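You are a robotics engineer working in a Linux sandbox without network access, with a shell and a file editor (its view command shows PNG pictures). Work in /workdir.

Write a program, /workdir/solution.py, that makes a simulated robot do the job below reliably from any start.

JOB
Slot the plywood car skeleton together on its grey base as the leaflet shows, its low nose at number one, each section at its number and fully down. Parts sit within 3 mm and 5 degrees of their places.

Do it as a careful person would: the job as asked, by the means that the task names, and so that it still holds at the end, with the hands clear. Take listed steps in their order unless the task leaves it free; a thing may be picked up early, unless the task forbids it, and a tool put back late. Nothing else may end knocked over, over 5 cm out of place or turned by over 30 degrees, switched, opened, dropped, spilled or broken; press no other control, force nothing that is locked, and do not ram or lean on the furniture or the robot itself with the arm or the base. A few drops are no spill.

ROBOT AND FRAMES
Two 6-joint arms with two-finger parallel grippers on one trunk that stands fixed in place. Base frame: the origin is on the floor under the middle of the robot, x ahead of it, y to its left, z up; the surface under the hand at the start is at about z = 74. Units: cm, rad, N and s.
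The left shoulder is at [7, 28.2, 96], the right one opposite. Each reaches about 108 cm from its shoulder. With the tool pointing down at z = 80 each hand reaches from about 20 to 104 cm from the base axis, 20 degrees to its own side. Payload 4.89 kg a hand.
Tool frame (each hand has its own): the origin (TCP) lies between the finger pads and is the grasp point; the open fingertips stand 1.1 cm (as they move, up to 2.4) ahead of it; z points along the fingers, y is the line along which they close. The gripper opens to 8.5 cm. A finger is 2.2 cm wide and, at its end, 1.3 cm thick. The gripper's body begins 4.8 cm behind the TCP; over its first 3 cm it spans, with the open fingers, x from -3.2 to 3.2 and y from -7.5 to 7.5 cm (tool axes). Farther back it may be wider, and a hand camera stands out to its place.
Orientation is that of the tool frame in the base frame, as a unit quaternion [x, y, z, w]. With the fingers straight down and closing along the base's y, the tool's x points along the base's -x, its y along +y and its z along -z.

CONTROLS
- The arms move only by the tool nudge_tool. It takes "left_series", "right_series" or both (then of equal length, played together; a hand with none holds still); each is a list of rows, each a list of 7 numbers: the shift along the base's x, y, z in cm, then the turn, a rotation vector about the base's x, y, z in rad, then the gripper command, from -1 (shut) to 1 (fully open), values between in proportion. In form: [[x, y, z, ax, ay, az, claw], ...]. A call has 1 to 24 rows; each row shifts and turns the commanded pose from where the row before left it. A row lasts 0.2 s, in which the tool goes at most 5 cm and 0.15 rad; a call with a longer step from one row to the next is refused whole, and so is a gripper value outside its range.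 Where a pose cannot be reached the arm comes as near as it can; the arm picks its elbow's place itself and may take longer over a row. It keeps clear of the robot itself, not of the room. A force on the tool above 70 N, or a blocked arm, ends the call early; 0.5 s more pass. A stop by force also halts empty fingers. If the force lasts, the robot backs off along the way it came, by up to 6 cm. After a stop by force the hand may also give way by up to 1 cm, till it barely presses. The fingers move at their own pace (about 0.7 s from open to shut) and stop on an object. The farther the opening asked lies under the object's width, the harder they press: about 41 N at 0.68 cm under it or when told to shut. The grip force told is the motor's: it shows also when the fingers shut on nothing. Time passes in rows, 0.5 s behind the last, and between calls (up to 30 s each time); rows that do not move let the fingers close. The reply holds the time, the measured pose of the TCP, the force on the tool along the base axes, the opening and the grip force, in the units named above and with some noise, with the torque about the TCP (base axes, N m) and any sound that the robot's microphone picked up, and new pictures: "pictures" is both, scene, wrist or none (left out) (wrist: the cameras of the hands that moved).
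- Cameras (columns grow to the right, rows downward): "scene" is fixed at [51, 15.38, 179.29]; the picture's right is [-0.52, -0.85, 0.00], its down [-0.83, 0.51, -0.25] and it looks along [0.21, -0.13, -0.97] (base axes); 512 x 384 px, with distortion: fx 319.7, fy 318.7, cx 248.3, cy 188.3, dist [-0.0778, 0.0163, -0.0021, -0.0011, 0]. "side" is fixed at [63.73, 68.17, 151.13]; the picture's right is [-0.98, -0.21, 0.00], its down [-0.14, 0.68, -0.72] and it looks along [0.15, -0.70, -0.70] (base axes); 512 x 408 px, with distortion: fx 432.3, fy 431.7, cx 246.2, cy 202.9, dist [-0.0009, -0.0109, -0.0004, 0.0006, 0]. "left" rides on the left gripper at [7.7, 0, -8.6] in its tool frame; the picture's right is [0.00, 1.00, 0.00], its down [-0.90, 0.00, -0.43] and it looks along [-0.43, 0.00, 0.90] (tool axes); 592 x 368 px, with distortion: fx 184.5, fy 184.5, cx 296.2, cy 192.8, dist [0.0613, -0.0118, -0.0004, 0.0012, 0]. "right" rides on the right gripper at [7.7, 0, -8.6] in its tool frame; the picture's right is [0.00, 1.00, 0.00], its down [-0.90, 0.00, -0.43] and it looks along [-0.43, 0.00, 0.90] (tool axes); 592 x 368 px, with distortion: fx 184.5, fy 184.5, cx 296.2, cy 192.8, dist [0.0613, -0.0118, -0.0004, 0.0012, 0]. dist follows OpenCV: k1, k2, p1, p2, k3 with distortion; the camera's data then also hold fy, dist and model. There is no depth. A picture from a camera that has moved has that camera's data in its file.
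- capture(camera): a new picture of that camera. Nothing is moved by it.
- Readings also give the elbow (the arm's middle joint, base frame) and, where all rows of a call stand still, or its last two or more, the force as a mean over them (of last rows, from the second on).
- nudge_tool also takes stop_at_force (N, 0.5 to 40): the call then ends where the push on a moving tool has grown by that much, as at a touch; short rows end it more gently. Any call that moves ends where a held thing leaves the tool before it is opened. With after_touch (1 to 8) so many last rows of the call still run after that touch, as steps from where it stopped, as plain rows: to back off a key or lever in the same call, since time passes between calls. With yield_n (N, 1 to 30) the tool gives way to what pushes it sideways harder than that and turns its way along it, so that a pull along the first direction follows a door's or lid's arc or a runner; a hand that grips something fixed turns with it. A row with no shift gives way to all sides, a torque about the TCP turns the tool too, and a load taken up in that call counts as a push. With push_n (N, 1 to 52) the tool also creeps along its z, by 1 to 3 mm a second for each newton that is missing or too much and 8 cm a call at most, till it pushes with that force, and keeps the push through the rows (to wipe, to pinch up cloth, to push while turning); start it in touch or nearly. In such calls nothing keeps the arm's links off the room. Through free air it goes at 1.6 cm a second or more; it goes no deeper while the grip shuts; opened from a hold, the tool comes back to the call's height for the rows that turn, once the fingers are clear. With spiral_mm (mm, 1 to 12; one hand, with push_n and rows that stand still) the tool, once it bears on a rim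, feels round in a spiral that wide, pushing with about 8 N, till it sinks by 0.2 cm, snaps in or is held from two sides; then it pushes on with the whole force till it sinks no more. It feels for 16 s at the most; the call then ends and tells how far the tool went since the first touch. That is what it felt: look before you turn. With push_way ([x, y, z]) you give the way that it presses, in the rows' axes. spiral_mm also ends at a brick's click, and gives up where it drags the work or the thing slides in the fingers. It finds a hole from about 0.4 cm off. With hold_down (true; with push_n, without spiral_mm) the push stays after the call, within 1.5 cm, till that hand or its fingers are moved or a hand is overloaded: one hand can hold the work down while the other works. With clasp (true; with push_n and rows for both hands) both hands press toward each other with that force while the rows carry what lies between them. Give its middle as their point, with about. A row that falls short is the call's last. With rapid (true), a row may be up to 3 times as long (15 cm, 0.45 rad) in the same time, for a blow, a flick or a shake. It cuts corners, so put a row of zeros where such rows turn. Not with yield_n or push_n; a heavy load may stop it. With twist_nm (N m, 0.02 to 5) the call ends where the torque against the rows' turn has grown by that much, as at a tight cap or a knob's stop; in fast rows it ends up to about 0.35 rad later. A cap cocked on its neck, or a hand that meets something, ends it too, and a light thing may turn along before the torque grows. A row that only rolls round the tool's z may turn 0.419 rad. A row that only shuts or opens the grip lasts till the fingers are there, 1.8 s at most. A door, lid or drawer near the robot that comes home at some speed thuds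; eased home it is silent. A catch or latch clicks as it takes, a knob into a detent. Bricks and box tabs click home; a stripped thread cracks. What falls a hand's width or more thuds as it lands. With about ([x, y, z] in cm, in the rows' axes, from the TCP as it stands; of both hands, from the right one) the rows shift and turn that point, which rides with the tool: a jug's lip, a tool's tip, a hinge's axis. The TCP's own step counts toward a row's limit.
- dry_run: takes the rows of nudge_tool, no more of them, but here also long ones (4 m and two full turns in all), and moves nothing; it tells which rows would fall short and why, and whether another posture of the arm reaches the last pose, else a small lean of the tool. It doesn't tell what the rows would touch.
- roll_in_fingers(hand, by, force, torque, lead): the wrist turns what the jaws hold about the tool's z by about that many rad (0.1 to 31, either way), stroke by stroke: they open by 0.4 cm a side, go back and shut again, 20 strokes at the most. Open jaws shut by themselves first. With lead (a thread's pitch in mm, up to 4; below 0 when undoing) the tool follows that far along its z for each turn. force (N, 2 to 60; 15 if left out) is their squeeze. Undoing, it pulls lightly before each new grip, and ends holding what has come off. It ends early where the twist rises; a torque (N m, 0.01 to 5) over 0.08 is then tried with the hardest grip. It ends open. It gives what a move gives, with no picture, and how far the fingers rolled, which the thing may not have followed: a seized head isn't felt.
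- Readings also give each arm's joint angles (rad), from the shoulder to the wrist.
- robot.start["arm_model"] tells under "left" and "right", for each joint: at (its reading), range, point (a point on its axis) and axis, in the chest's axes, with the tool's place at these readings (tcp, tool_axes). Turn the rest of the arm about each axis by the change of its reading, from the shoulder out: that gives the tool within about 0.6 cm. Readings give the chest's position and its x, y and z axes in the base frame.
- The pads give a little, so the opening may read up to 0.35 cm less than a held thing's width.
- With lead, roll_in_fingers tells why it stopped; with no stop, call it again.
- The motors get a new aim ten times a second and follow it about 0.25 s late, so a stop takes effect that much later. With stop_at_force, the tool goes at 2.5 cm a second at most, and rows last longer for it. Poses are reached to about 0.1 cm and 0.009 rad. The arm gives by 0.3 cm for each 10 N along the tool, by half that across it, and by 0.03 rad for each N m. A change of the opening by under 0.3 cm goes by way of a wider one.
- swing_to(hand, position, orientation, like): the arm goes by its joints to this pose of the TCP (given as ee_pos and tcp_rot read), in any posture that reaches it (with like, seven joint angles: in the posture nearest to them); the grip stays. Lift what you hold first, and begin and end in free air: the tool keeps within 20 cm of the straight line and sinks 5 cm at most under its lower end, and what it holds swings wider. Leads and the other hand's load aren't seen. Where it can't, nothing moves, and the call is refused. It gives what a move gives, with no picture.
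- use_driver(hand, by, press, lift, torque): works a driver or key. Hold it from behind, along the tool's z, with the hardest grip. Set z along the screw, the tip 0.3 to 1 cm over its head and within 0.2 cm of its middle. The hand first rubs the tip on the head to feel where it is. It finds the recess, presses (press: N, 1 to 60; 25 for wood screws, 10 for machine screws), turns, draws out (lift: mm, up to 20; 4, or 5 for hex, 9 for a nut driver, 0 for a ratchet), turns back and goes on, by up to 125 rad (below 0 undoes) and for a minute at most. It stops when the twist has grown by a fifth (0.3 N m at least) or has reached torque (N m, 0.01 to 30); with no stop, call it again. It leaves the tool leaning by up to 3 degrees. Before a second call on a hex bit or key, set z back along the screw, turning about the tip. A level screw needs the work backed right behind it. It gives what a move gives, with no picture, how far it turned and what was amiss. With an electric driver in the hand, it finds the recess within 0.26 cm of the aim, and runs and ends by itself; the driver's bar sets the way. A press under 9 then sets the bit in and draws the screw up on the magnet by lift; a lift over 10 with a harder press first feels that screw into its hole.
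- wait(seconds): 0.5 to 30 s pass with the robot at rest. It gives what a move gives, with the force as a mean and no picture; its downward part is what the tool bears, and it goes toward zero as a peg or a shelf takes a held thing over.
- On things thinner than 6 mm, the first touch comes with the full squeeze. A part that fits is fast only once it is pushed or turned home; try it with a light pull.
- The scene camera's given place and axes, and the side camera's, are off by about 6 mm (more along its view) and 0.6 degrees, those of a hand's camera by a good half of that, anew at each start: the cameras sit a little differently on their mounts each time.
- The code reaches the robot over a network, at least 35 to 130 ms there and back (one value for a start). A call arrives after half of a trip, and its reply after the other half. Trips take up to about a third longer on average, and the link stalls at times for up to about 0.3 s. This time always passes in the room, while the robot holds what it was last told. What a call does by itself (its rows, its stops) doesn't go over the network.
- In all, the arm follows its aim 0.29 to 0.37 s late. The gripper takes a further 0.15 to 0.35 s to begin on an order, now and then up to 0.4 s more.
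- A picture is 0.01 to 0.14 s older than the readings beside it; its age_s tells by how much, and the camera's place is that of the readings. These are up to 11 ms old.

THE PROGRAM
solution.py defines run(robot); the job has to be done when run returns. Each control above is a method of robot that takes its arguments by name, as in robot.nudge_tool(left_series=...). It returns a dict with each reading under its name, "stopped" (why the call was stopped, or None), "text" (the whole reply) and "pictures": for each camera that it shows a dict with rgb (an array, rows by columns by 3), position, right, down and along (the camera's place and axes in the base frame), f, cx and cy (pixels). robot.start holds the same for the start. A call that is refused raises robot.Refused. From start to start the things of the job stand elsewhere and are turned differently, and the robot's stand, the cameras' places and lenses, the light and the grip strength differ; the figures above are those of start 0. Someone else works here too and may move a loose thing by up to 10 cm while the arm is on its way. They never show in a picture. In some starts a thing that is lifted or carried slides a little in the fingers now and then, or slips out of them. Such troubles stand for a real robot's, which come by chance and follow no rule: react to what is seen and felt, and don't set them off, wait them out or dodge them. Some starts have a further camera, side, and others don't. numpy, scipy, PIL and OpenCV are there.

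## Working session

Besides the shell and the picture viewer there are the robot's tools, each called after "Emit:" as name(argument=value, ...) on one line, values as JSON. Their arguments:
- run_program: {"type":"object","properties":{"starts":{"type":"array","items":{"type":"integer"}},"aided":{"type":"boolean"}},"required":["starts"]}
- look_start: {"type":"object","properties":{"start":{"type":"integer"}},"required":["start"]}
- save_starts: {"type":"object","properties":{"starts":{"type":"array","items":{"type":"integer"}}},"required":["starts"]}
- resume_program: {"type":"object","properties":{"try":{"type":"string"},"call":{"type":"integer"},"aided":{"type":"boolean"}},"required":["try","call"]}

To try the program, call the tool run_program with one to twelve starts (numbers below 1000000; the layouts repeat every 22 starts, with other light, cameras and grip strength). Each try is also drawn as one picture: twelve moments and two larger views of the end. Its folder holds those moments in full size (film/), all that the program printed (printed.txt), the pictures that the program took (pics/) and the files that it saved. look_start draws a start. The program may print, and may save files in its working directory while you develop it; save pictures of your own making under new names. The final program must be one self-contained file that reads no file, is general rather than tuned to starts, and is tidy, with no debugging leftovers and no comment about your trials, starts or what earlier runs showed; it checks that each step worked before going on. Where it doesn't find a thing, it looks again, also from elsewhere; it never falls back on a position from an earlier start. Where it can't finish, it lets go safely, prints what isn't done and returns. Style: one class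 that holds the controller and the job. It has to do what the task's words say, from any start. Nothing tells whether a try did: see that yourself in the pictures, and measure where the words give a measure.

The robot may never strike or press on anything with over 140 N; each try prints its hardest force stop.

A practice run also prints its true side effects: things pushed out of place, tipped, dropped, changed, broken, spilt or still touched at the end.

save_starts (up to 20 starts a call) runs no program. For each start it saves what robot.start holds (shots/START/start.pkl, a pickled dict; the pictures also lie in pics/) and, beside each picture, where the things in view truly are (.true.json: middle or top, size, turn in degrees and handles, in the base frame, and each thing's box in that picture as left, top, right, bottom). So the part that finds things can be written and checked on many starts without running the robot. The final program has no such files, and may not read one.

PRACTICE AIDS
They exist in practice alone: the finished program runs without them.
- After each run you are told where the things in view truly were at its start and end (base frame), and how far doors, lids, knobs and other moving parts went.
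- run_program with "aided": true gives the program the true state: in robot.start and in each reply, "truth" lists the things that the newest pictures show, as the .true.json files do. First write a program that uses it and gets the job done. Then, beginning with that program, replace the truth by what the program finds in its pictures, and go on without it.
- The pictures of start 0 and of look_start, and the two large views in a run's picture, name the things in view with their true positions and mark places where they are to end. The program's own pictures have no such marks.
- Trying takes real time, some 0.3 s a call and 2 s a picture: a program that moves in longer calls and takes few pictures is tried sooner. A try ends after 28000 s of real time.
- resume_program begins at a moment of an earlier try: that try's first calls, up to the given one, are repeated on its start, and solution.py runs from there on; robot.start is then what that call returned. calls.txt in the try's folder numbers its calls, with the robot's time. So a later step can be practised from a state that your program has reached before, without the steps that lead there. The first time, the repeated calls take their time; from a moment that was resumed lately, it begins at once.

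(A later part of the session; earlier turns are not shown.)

View /workdir/w/m0.png

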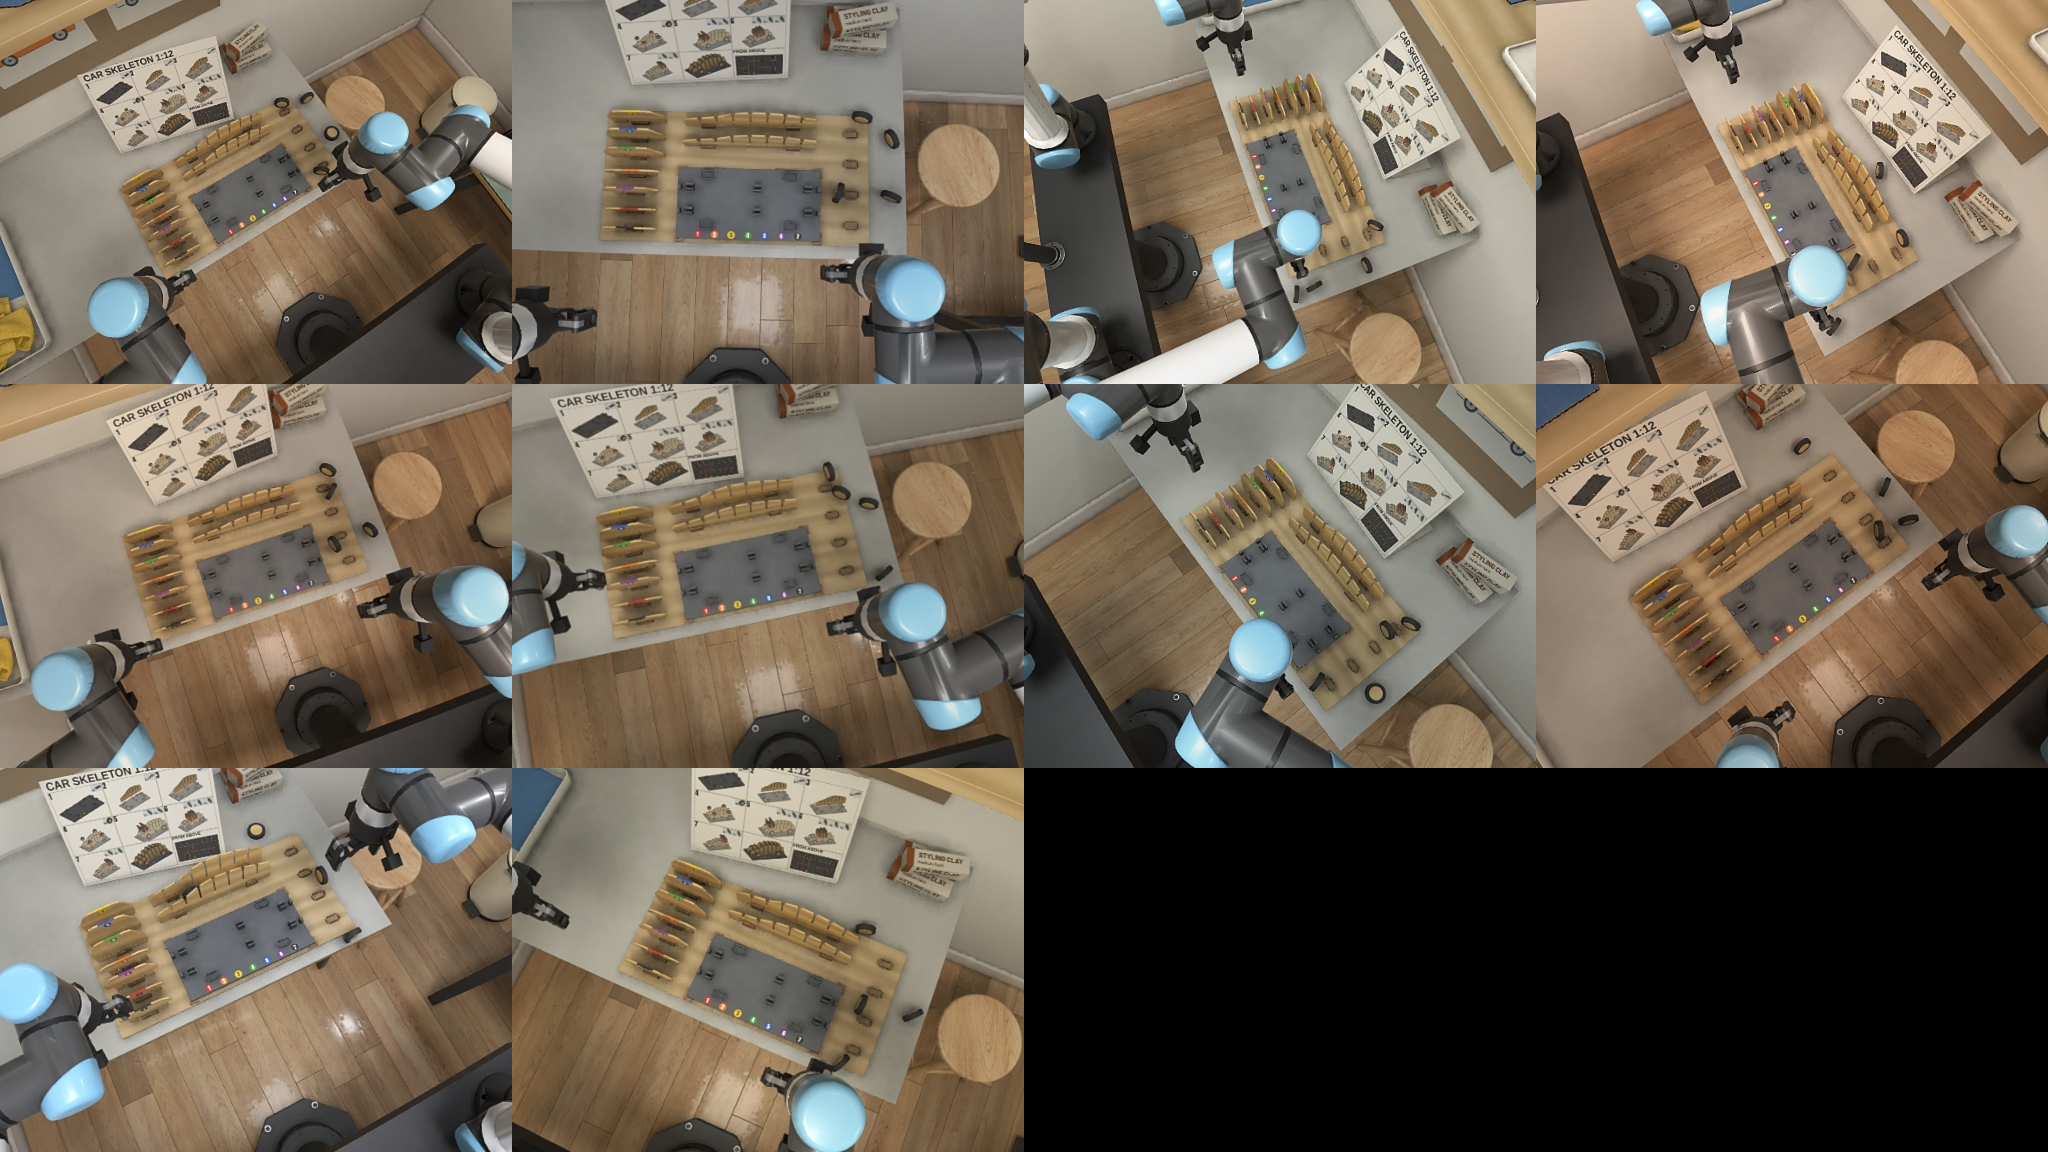

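View /workdir/w/m1.png

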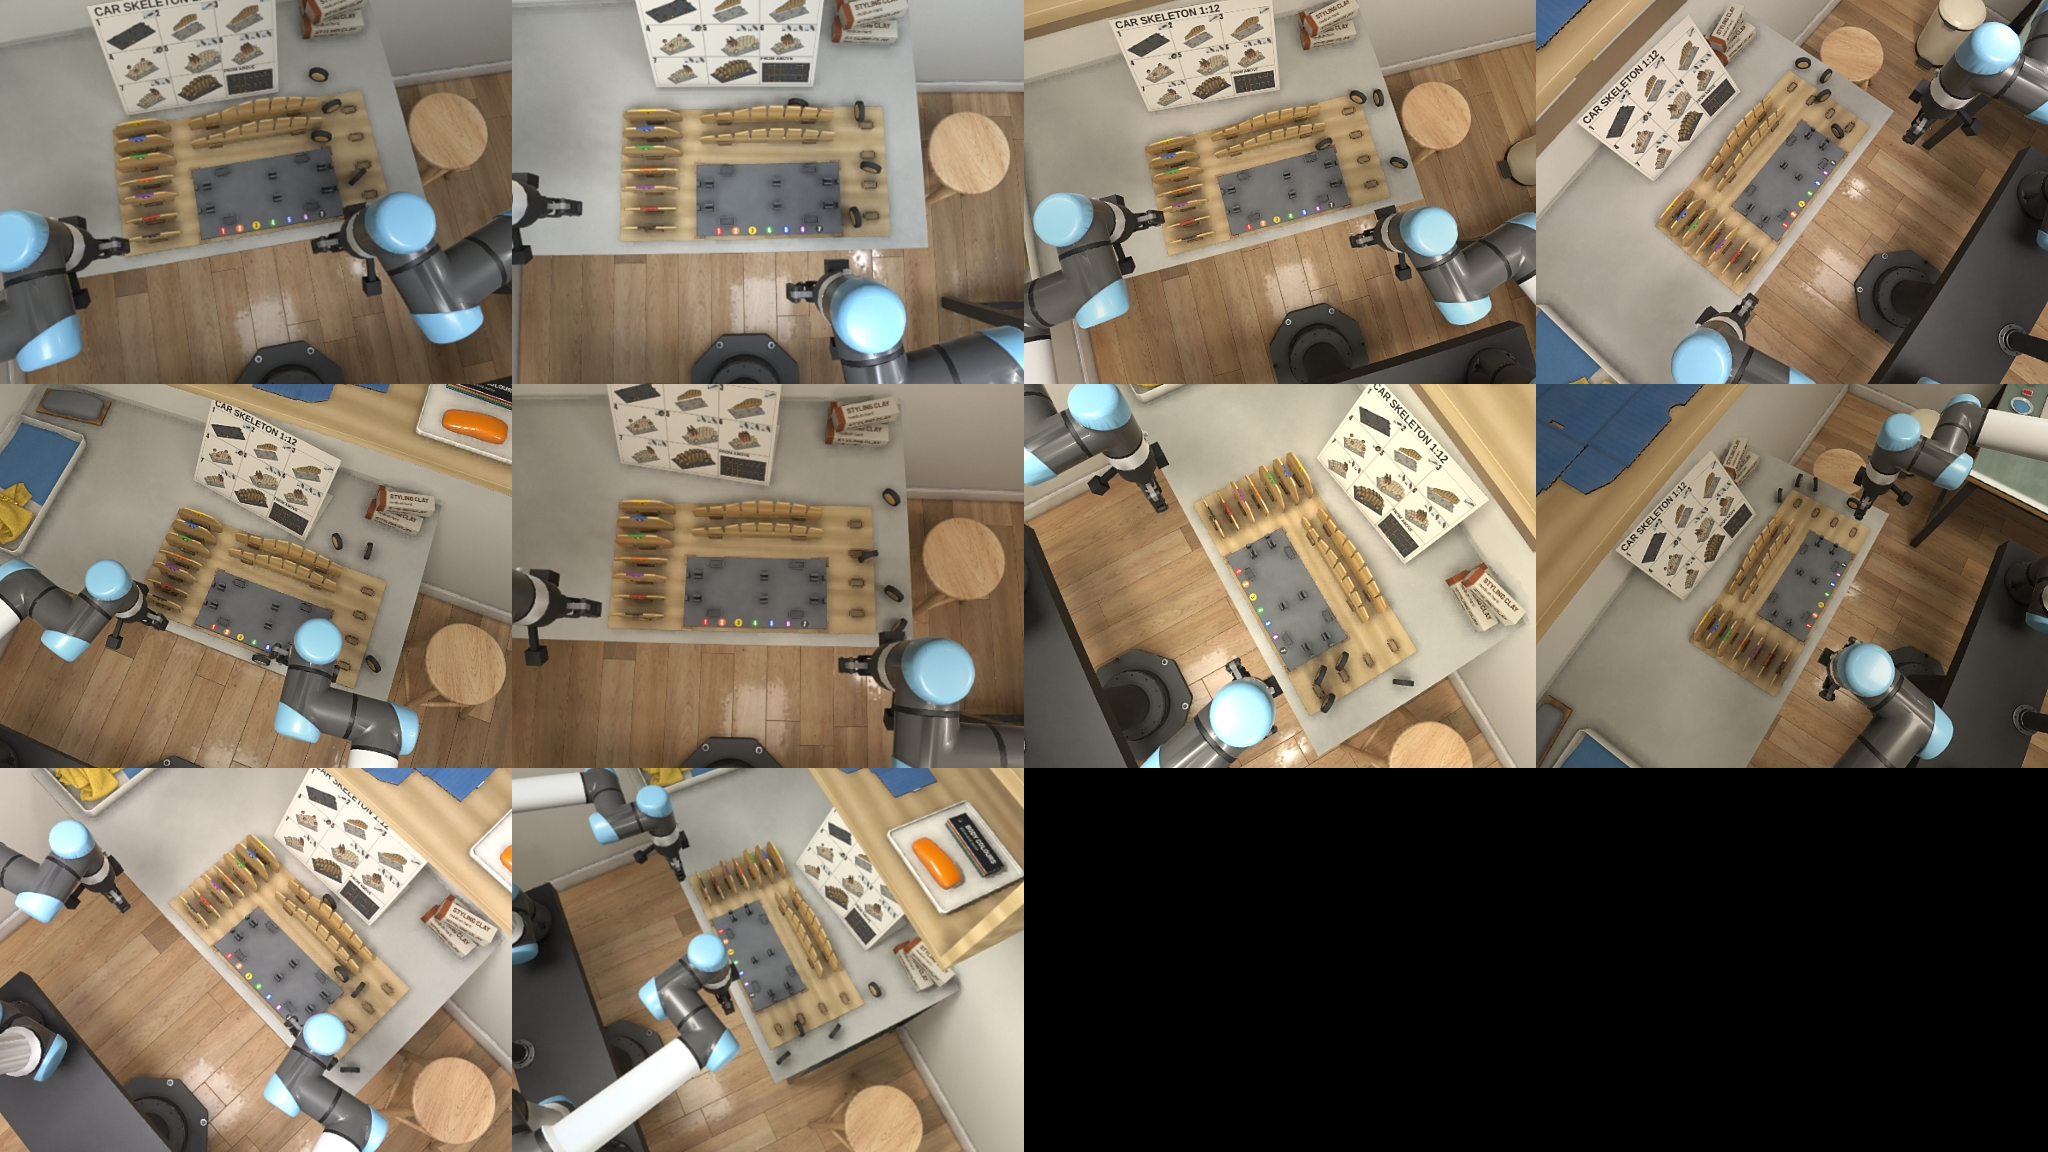

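Emit:
look_start(start=1)

```text
time: 0.0
left_ee_pos: [54.55, 25.64, 109.13]
left_tcp_rot: [0.0, 1.0, 0.0, 0.0]
left_wrist_force: [-0.3, 0.8, -0.1]
left_ft_torque: [-0.01, -0.01, -0.01]
left_opening: 8.53
left_grip_force: 0.0
left_joint angles: [0.059, 0.014, 0.0, 1.689, 1.703, 1.571, 0.059]
left_elbow: [6.38, 41.38, 138.64]
right_ee_pos: [62.34, -25.75, 102.17]
right_tcp_rot: [0.0, 1.0, 0.0, 0.0]
right_wrist_force: [0.5, 0.5, 0.6]
right_ft_torque: [0.0, -0.02, -0.01]
right_opening: 8.51
right_grip_force: 0.0
right_joint angles: [0.051, 0.225, 0.0, 1.63, 1.857, 1.571, 0.051]
right_elbow: [15.58, -40.27, 137.47]
chest position: [-0.02, 0.01, 96.0]
chest axes: [[1.0, -0.0004, 0.0], [0.0004, 1.0, 0.0], [0.0, 0.0, 1.0]]
pictures: runs/002_start1/pics/000_scene.png, runs/002_start1/pics/000_right.png, runs/002_start1/pics/000_left.png, runs/002_start1/pics/000_side.png
```

```bash
cd /workdir; python3 - <<'E'
import cv2,numpy as np
ims=[cv2.resize(cv2.imread(f'shots/{s}/pics/000_side.png'),(480,384)) for s in range(20)]
cv2.imwrite(f'w/m0.png',np.vstack([np.hstack(ims[r*4:r*4+4]) for r in range(5)]))
E
```

```text
(no output)
```

View /workdir/w/m0.png

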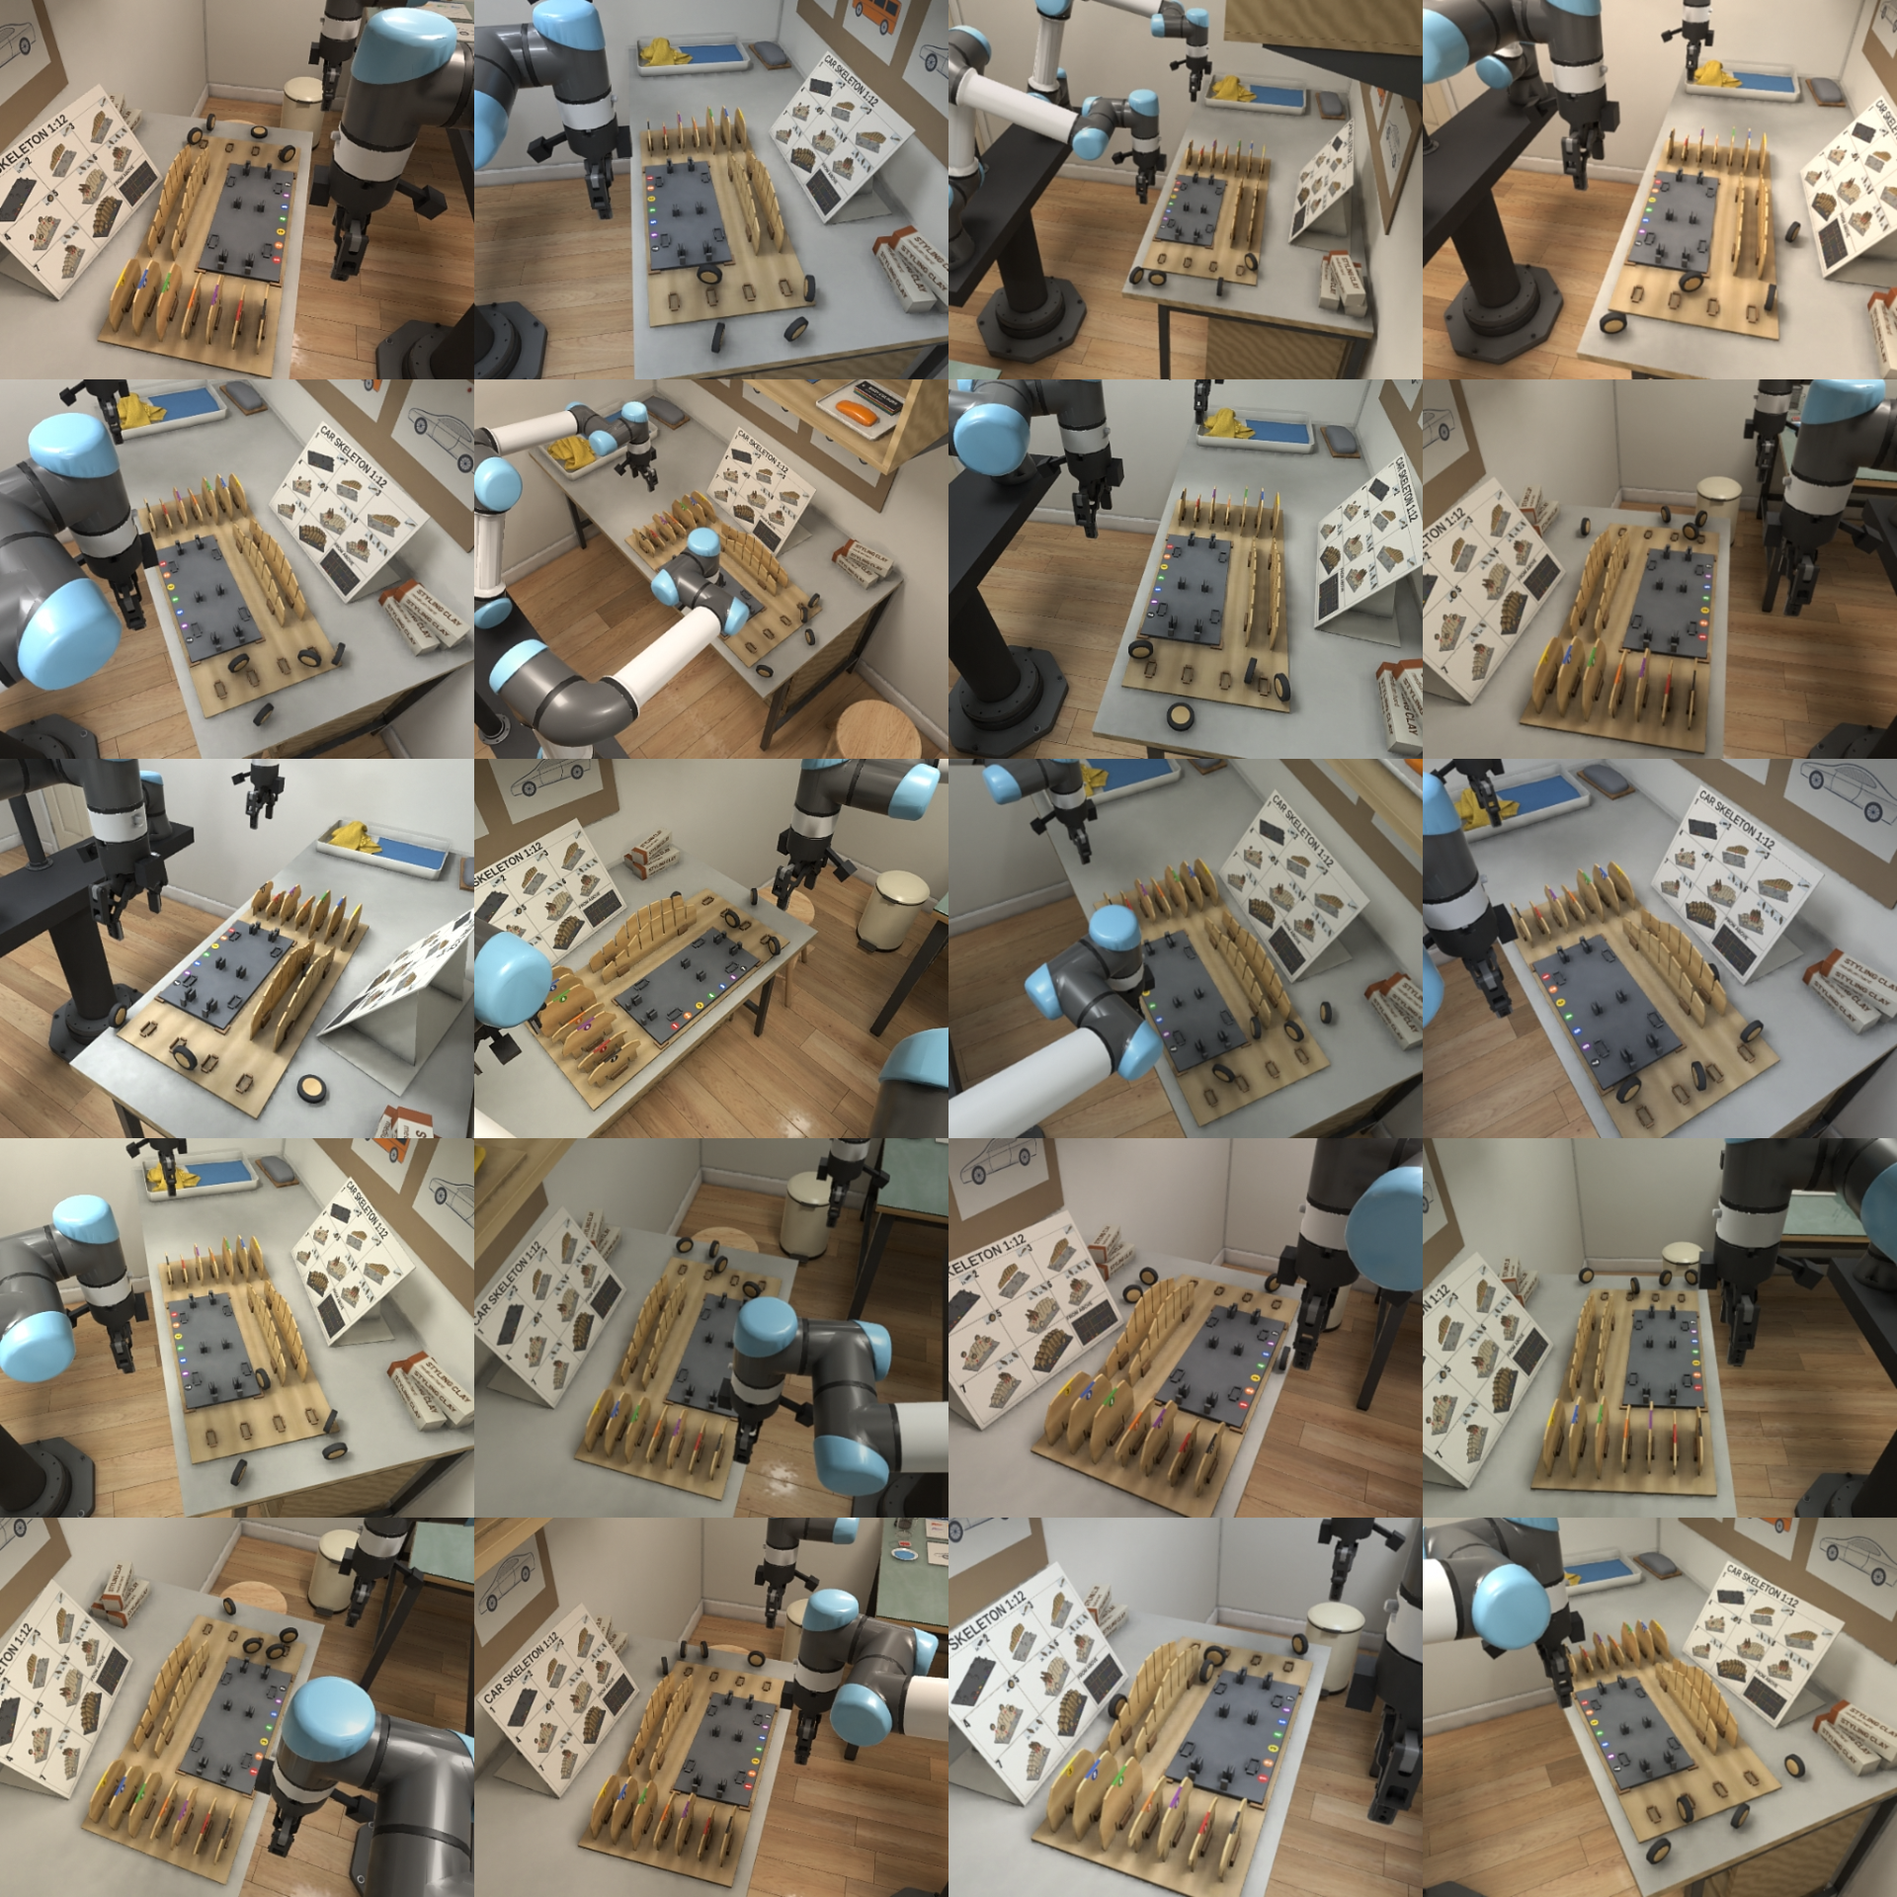

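```bash
cd /workdir; cat > w/lib.py <<'E'
import numpy as np, cv2, json, pickle
from scipy.spatial.transform import Rotation as Rot
class Cam:
    def __init__(s,d):
        s.p=np.array(d['position'],float)
        s.R=np.array([d['right'],d['down'],d['along']],float)
        u,_,vt=np.linalg.svd(s.R); s.R=u@vt
        s.K=np.array([[d['f'],0,d['cx']],[0,d.get('fy',d['f']),d['cy']],[0,0,1.]])
        s.d=np.array(d.get('dist',[0]*5),float)
        s.rgb=d.get('rgb')
    def proj(s,P):
        P=np.asarray(P,float); sh=P.shape[:-1]
        q=(P.reshape(-1,3)-s.p)@s.R.T
        x=q[:,0]/q[:,2]; y=q[:,1]/q[:,2]; r2=x*x+y*y
        k1,k2,p1,p2,k3=s.d
        g=1+r2*(k1+r2*(k2+r2*k3))
        xd=x*g+2*p1*x*y+p2*(r2+2*x*x); yd=y*g+p1*(r2+2*y*y)+2*p2*x*y
        return np.stack([s.K[0,0]*xd+s.K[0,2],s.K[1,1]*yd+s.K[1,2]],-1).reshape(sh+(2,))
    def ray(s,uv):
        uv=np.asarray(uv,float).reshape(-1,1,2)
        n=cv2.undistortPointsIter(uv,s.K,s.d,None,None,(3,40,1e-9)).reshape(-1,2)
        d=np.c_[n,np.ones(len(n))]@s.R
        return d/np.linalg.norm(d,axis=1,keepdims=True)
    def hit(s,uv,val,ax=2):
        d=s.ray(uv); return s.p+d*((val-s.p[ax])/d[:,ax])[:,None]
def load(path):
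    d=json.load(open(path+'.json')); d['rgb']=cv2.imread(path+'.png')[:,:,::-1].copy(); return Cam(d)
def tri(obs):
    A=np.zeros((3,3));b=np.zeros(3)
    for c,uv in obs:
        d=c.ray(uv)[0]; M=np.eye(3)-np.outer(d,d); A+=M; b+=M@c.p
    return np.linalg.solve(A,b)
def rect(c,o,ex,ey,w,h,ppc):
    """picture of the plane o+u*ex+v*ey, u in 0..w, v in 0..h"""
    u,v=np.meshgrid((np.arange(int(w*ppc))+.5)/ppc,(np.arange(int(h*ppc))+.5)/ppc)
    P=np.array(o,float)+u[...,None]*np.array(ex,float)+v[...,None]*np.array(ey,float)
    m=c.proj(P).astype(np.float32)
    q=(P-c.p)@c.R.T
    bad=(q[...,2]<=0)|((q[...,0]**2+q[...,1]**2)>4.2*q[...,2]**2)
    m[bad]=-10
    return cv2.remap(c.rgb,m[...,0],m[...,1],cv2.INTER_CUBIC)
def save(name,rgb): cv2.imwrite(name,np.ascontiguousarray(rgb[:,:,::-1]))
E
python3 - <<'E'
import sys; sys.path.insert(0,'/workdir/w')
from lib import *
a=load('/workdir/shots/0/pics/000_scene'); b=load('/workdir/shots/0/pics/000_side')
print(tri([(a,(121.75,152.5)),(b,(63.4,322.9))]))
print(tri([(a,(233.75,119.25)),(b,(175,192))]))
print(tri([(a,(216,36)),(b,(107,90.6))]))
E
```

```text
[107.49339648  32.46803242  75.76990483]
[97.71300645 -7.07079615 76.49002981]
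[112.16799554 -10.94799018 101.38426748]
```

View /workdir/runs/002_start1/pics/000_scene.png

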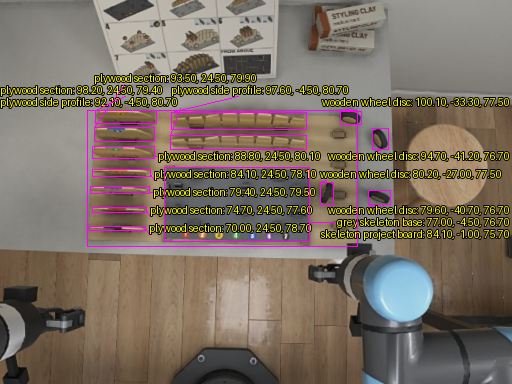

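```bash
cd /workdir; cat > w/motion.py <<'E'
import numpy as np, cv2, json, pickle
from scipy.spatial.transform import Rotation as Rot
DOWN=Rot.from_quat([0,1,0,0])
CAMP=np.array([7.7,0,-8.6]); CAMR=np.array([[0,1,0],[-0.903,0,-0.43],[-0.43,0,0.903]])
def yawR(deg,pitch=0,roll=0): return Rot.from_euler('z',deg,degrees=True)*Rot.from_euler('y',-pitch,degrees=True)*Rot.from_euler('x',roll,degrees=True)*DOWN
class M:
    def __init__(s,robot):
        s.r=robot; s.last=robot.start; s.grip={'left':1.,'right':1.}; s.n=0
    def pose(s,h): return np.array(s.last[h+'_ee_pos'],float),Rot.from_quat(s.last[h+'_tcp_rot'])
    def go(s,h,p,R=None,g=None,step=4.0,turn=0.14,hold=0,**kw):
        p0,R0=s.pose(h)
        if R is None: R=R0
        if g is not None: s.grip[h]=g
        d=np.array(p,float)-p0; w=(R*R0.inv()).as_rotvec()
        n=int(max(1,np.ceil(np.linalg.norm(d)/step),np.ceil(np.linalg.norm(w)/turn)))
        rows=[list(map(float,[*(d/n),*(w/n),s.grip[h]]))]*n+[[0,0,0,0,0,0,s.grip[h]]]*hold
        while rows:
            s.last=s.r.nudge_tool(**{h+'_series':rows[:24]},**kw); rows=rows[24:]
            if s.last['stopped']: print('STOPPED',s.last['stopped']); break
        q,Q=s.pose(h)
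        print(h,'t',s.last['time'],'aim',np.round(p,2),'err',np.round(q-p,2),np.round((Q*R.inv()).as_rotvec(),3),'F',s.last[h+'_wrist_force'],'op',s.last[h+'_opening'])
        return s.last
    def snap(s,cam,name=None):
        r=s.r.capture(camera=cam); d=r['pictures'][cam]
        s.n+=1; name=name or f'{s.n:02d}_{cam}'
        pickle.dump((d,{k:v for k,v in r.items() if k!='pictures'}),open(name+'.pkl','wb'))
        return d
    def look(s,h,campos,R,g=None):
        s.go(h,np.array(campos)-R.apply(CAMP),R,g,hold=2); return s.snap(h)
E
cat w/motion.py > solution.py; cat >> solution.py <<'E'
def run(robot):
    m=M(robot)
    print({k:v for k,v in robot.start.items() if k not in('pictures','text','arm_model')})
    # leaflet
    o=np.array([107.5,32.5,75.5]); ex=np.array([-0.24,-0.97,0]); ey=np.array([0.485,-0.12,0.866]); n=np.array([-0.84,0.21,0.5])
    m.go('right',[58,-35,108])
    R=yawR(-14,25)
    m.go('left',[70,25,108],R)
    for u,v in [(8,22),(20,22),(32,22),(32,13),(20,13),(8,13)]:
        c=o+u*ex+v*ey+n*16
        m.look('left',c,R)
    print(m.last['text'])
    m.go('left',[75,25,105],yawR(0))
    # top views of base and rack
    for p in [(72,12,88),(72,0,88),(72,-10,88),(80,0,95),(75,29.5,94),(88,29.5,94)]:
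        if p[2]<94: m.go('left',[p[0],p[1],100],yawR(0))
        m.go('left',p,yawR(0),hold=2); m.snap('left')
    # side view of profiles
    R=yawR(0,45)
    m.go('left',[70,20,100],R)
    for y in (10,0,-10): m.look('left',(70,y,94),R)
    m.go('left',[60,30,105],yawR(0))
    print(m.last['text'])
E
```

```text
(no output)
```

Emit:
run_program(starts=[0], aided=true)

```text
start 0: the program ran to its end; ended at 42 s after 38 calls; force stops 0; side effects: none; picture: runs/003_start0/film.png
truly, at the start (base frame, cm): wooden wheel disc middle [65.5, -23.4, 77.5], turned -131.0 degrees; wooden wheel disc middle [75.5, -35.8, 74.7], turned 178.0 degrees; wooden wheel disc middle [93.9, -26.0, 77.5], turned 57.0 degrees; wooden wheel disc middle [91.1, -35.2, 76.7], turned 86.0 degrees; plywood side profile middle [87.1, 0.5, 80.7], turned -90.0 degrees; plywood side profile middle [92.6, 0.5, 80.7], turned -90.0 degrees; plywood section middle [69.7, 29.5, 77.6], turned -90.0 degrees; plywood section middle [79.1, 29.5, 78.1], turned -90.0 degrees; plywood section middle [93.2, 29.5, 79.4], turned -90.0 degrees; plywood section middle [83.8, 29.5, 80.1], turned -90.0 degrees; plywood section middle [88.5, 29.5, 79.9], turned -90.0 degrees; plywood section middle [74.4, 29.5, 79.5], turned -90.0 degrees; plywood section middle [65.0, 29.5, 78.7], turned -90.0 degrees; grey skeleton base middle [72.0, 0.5, 76.7], turned -90.0 degrees; skeleton project board middle [79.1, 4.0, 75.7], turned -90.0 degrees
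truly, at the end (base frame, cm): wooden wheel disc middle [65.5, -23.4, 77.5], turned -131.0 degrees; wooden wheel disc middle [75.5, -35.8, 74.7], turned 178.0 degrees; wooden wheel disc middle [93.9, -26.0, 77.5], turned 57.0 degrees; wooden wheel disc middle [91.1, -35.2, 76.7], turned 86.0 degrees; plywood side profile middle [87.1, 0.5, 80.7], turned -90.0 degrees; plywood side profile middle [92.6, 0.5, 80.7], turned -90.0 degrees; plywood section middle [69.7, 29.5, 77.6], turned -90.0 degrees; plywood section middle [79.1, 29.5, 78.1], turned -90.0 degrees; plywood section middle [93.2, 29.5, 79.4], turned -90.0 degrees; plywood section middle [83.8, 29.5, 80.1], turned -90.0 degrees; plywood section middle [88.5, 29.5, 79.9], turned -90.0 degrees; plywood section middle [74.4, 29.5, 79.5], turned -90.0 degrees; plywood section middle [65.0, 29.5, 78.7], turned -90.0 degrees; grey skeleton base middle [72.0, 0.5, 76.7], turned -90.0 degrees; skeleton project board middle [79.1, 4.0, 75.7], turned -90.0 degrees
urn about the tool's z of: [2.793, -3.142]
chest position: [-0.0, -0.0, 95.99]
chest axes: [[1.0, 0.0, 0.0], [0.0, 1.0, 0.0], [0.0, 0.0, 1.0]]
left t 13.7 aim [ 75  25 105] err [ 0.21 -0.05 -0.11] [-0.004 -0.008 -0.002] F [0.3, 0.3, 0.4] op 8.54
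left t 15.2 aim [ 72  12 100] err [ 0.06 -0.04  0.22] [ 0.004  0.004 -0.002] F [-0.7, -0.4, 0.0] op 8.54
left t 17.1 aim [72 12 88] err [-0.13  0.12 -0.16] [-0.002  0.     0.006] F [0.6, -0.5, 1.2] op 8.54
left t 18.9 aim [ 72   0 100] err [-0.06 -0.09 -0.12] [-0.002  0.002 -0.002] F [-0.4, 1.1, 0.5] op 8.54
left t 20.7 aim [72  0 88] err [-0.06  0.2   0.15] [ 0.002 -0.006 -0.002] F [0.9, 0.6, 0.1] op 8.54
left t 22.4 aim [ 72 -10 100] err [ 0.1  -0.16  0.06] [-0.002  0.002 -0.002] F [0.4, -0.2, 1.9] op 8.54
left t 24.3 aim [ 72 -10  88] err [ 0.18  0.13 -0.14] [-0.002  0.004 -0.002] F [-0.8, 0.1, -0.2] op 8.54
left t 26.3 aim [80  0 95] err [-0.02 -0.07  0.15] [ 0.006 -0.002  0.008] F [0.7, 0.1, 0.5] op 8.54
left t 29.1 aim [75.  29.5 94. ] err [-0.12 -0.06 -0.02] [-0.002 -0.004 -0.002] F [0.7, 0.5, 0.2] op 8.54
left t 31.1 aim [88.  29.5 94. ] err [ 0.15 -0.04 -0.1 ] [-0.002  0.    -0.002] F [-0.1, 0.7, 0.4] op 8.54
left t 33.2 aim [ 70  20 100] err [-0.22  0.23 -0.08] [-0.002  0.001  0.006] F [0.4, 0.1, -0.4] op 8.54
left t 35.3 aim [81.53 10.   93.36] err [-0.02 -0.27  0.14] [ 0.004 -0.    -0.005] F [0.3, -0.1, 0.3] op 8.54
left t 37.1 aim [81.53  0.   93.36] err [ 0.    0.24 -0.01] [ 0.003 -0.     0.003] F [-1.0, -1.4, -0.6] op 8.54
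left t 38.9 aim [ 81.53 -10.    93.36] err [-0.03 -0.13 -0.06] [-0.004  0.004  0.   ] F [0.4, -0.1, 0.8] op 8.54
left t 42.1 aim [ 60  30 105] err [ 0.27 -0.13  0.02] [-0.002 -0.004 -0.006] F [-0.3, -0.3, 0.1] op 8.54
time: 42.1
left_ee_pos: [60.27, 29.87, 105.02]
left_tcp_rot: [0.003, 1.0, -0.001, 0.002]
left_wrist_force: [-0.3, -0.3, 0.1]
left_ft_torque: [-0.06, 0.0, 0.02]
left_opening: 8.54
left_grip_force: 0.0
left_joint angles: [-0.024, 0.134, 0.0, 1.667, 1.805, 1.569, -0.03]
left_elbow: [11.4, 41.23, 138.18]
right_ee_pos: [58.25, -34.94, 107.9]
right_tcp_rot: [0.0, 1.0, 0.001, 0.0]
right_wrist_force: [-0.8, -0.4, -0.2]
right_ft_torque: [0.0, -0.03, -0.01]
right_opening: 8.53
right_grip_force: 0.1
right_joint angles: [-0.124, 0.054, 0.0, 1.679, 1.731, 1.569, -0.124]
right_elbow: [8.58, -41.28, 138.34]
left joints allow a turn about the tool's z of: [2.967, -2.967]
chest position: [-0.0, 0.01, 95.99]
chest axes: [[1.0, 0.0001, 0.0], [-0.0001, 1.0, -0.0001], [0.0, 0.0001, 1.0]]
```

```bash
cd /workdir; ls runs/003_start0 runs/003_start0/pics; head -c 3000 runs/003_start0/printed.txt | cut -c1-1500; cat runs/003_start0/calls.txt | head -8; python3 - <<'E'
import cv2,numpy as np,glob
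fs=sorted(glob.glob('/workdir/runs/003_start0/pics/*left.png'))
print(fs)
E
```

```text
runs/003_start0:
01_left.pkl
02_left.pkl
03_left.pkl
04_left.pkl
05_left.pkl
06_left.pkl
07_left.pkl
08_left.pkl
09_left.pkl
10_left.pkl
11_left.pkl
12_left.pkl
13_left.pkl
14_left.pkl
15_left.pkl
calls.txt
film
film.png
pics
printed.txt
solution.py

runs/003_start0/pics:
000_left.json
000_left.png
000_right.json
000_right.png
000_scene.json
000_scene.png
000_side.json
000_side.png
005_left.json
005_left.png
007_left.json
007_left.png
009_left.json
009_left.png
011_left.json
011_left.png
013_left.json
013_left.png
015_left.json
015_left.png
021_left.json
021_left.png
024_left.json
024_left.png
028_left.json
028_left.png
030_left.json
030_left.png
033_left.json
033_left.png
035_left.json
035_left.png
039_left.json
039_left.png
041_left.json
041_left.png
043_left.json
043_left.png
{'stopped': None, 'time': 0.0, 'left_ee_pos': [55.87, 32.23, 107.76], 'left_tcp_rot': [0.0, 1.0, 0.0, 0.0], 'left_wrist_force': [-0.9, -0.6, 0.2], 'left_ft_torque': [0.02, 0.01, 0.01], 'left_opening': 8.54, 'left_grip_force': 0.1, 'left_joint angles': [-0.073, 0.009, 0.0, 1.73, 1.738, 1.571, -0.075], 'left_elbow': [6.53, 41.34, 138.56], 'right_ee_pos': [58.15, -17.55, 100.69], 'right_tcp_rot': [0.0, 1.0, 0.0, 0.0], 'right_wrist_force': [0.1, -1.0, -0.1], 'right_ft_torque': [0.01, 0.02, 0.01], 'right_opening': 8.53, 'right_grip_force': 0.1, 'right_joint angles': [0.204, 0.211, 0.0, 1.688, 1.899, 1.571, 0.204], 'right_elbow': [14.9, -39.47, 137.58], 'chest position': [-0.0, -0.0, 95.99], 'chest axes': [[1.0, -0.0004, 0.0], [0.0004, 1.0, 0.0], [0.0, 0.0, 1.0]], 'truth': [{'name': 'wooden wheel disc', 'centre': [65.5, -23.4, 77.5], 'size': [5.4, 1.4, 5.4], 'yaw': -131.0, 'tilt': 12, 'foot_top_z': [74.3, 80.7]}, {'name':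 'wooden wheel disc', 'centre': [75.5, -35.8, 74.7], 'size': [5.4, 1.4, 5.4], 'yaw': 178.0, 'tilt': 90, 'foot_top_z': [74.0, 75.4]}, {'name': 'wooden wheel disc', 'centre': [93.9, -26.0, 77.5], 'size': [5.4, 1.4, 5.4], 'yaw': 57.0, 'tilt': 13, 'foot_top_z': [74.3, 80.7]}, {'name': 'wooden wheel disc', 'centre': [91.1, -35.2, 76.7], 'size': [5.4, 1.4, 5.4], 'yaw': 86.0, 'tilt': 0, 'foot_top_z': [74.0, 79.4]}, {'name': 'plywood side profile', 'centre': [87.1, 0.5, 80.7], 'size': [34.0, 0.4, 11.8], 'yaw': -90.0, 'tilt': 0, 'foot_top_z': [74.8, 86.6]}, {'name': 'plywoo
right t 1.8 aim [ 58 -35 108] err [ 0.23  0.03 -0.1 ] [0.004 0.    0.   ] F [0.1, 0.3, -0.7] op 8.53
left t 3.3 aim [ 
1 1.8 s nudge_tool
2 3.3 s nudge_tool
3 6.1 s nudge_tool
4 6.2 s capture
5 7.1 s nudge_tool
6 7.2 s capture
7 8.1 s nudge_tool
8 8.2 s capture
['/workdir/runs/003_start0/pics/000_left.png', '/workdir/runs/003_start0/pics/005_left.png', '/workdir/runs/003_start0/pics/007_left.png', '/workdir/runs/003_start0/pics/009_left.png', '/workdir/runs/003_start0/pics/011_left.png', '/workdir/runs/003_start0/pics/013_left.png', '/workdir/runs/003_start0/pics/015_left.png', '/workdir/runs/003_start0/pics/021_left.png', '/workdir/runs/003_start0/pics/024_left.png', '/workdir/runs/003_start0/pics/028_left.png', '/workdir/runs/003_start0/pics/030_left.png', '/workdir/runs/003_start0/pics/033_left.png', '/workdir/runs/003_start0/pics/035_left.png', '/workdir/runs/003_start0/pics/039_left.png', '/workdir/runs/003_start0/pics/041_left.png', '/workdir/runs/003_start0/pics/043_left.png']
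```

```bash
cd /workdir; python3 - <<'E'
import cv2,numpy as np,glob
fs=sorted(glob.glob('/workdir/runs/003_start0/pics/*left.png'))[1:]
ims=[cv2.resize(cv2.imread(f)[::-1,::-1],None,fx=1.7,fy=1.7,interpolation=cv2.INTER_CUBIC) for f in fs]
cv2.imwrite('w/a.png',np.vstack([np.hstack(ims[r*2:r*2+2]) for r in range(3)]))
cv2.imwrite('w/b.png',np.vstack([np.hstack(ims[6+r*2:6+r*2+2]) for r in range(3)]))
cv2.imwrite('w/c.png',np.vstack(ims[12:15]))
E
```

```text
(no output)
```

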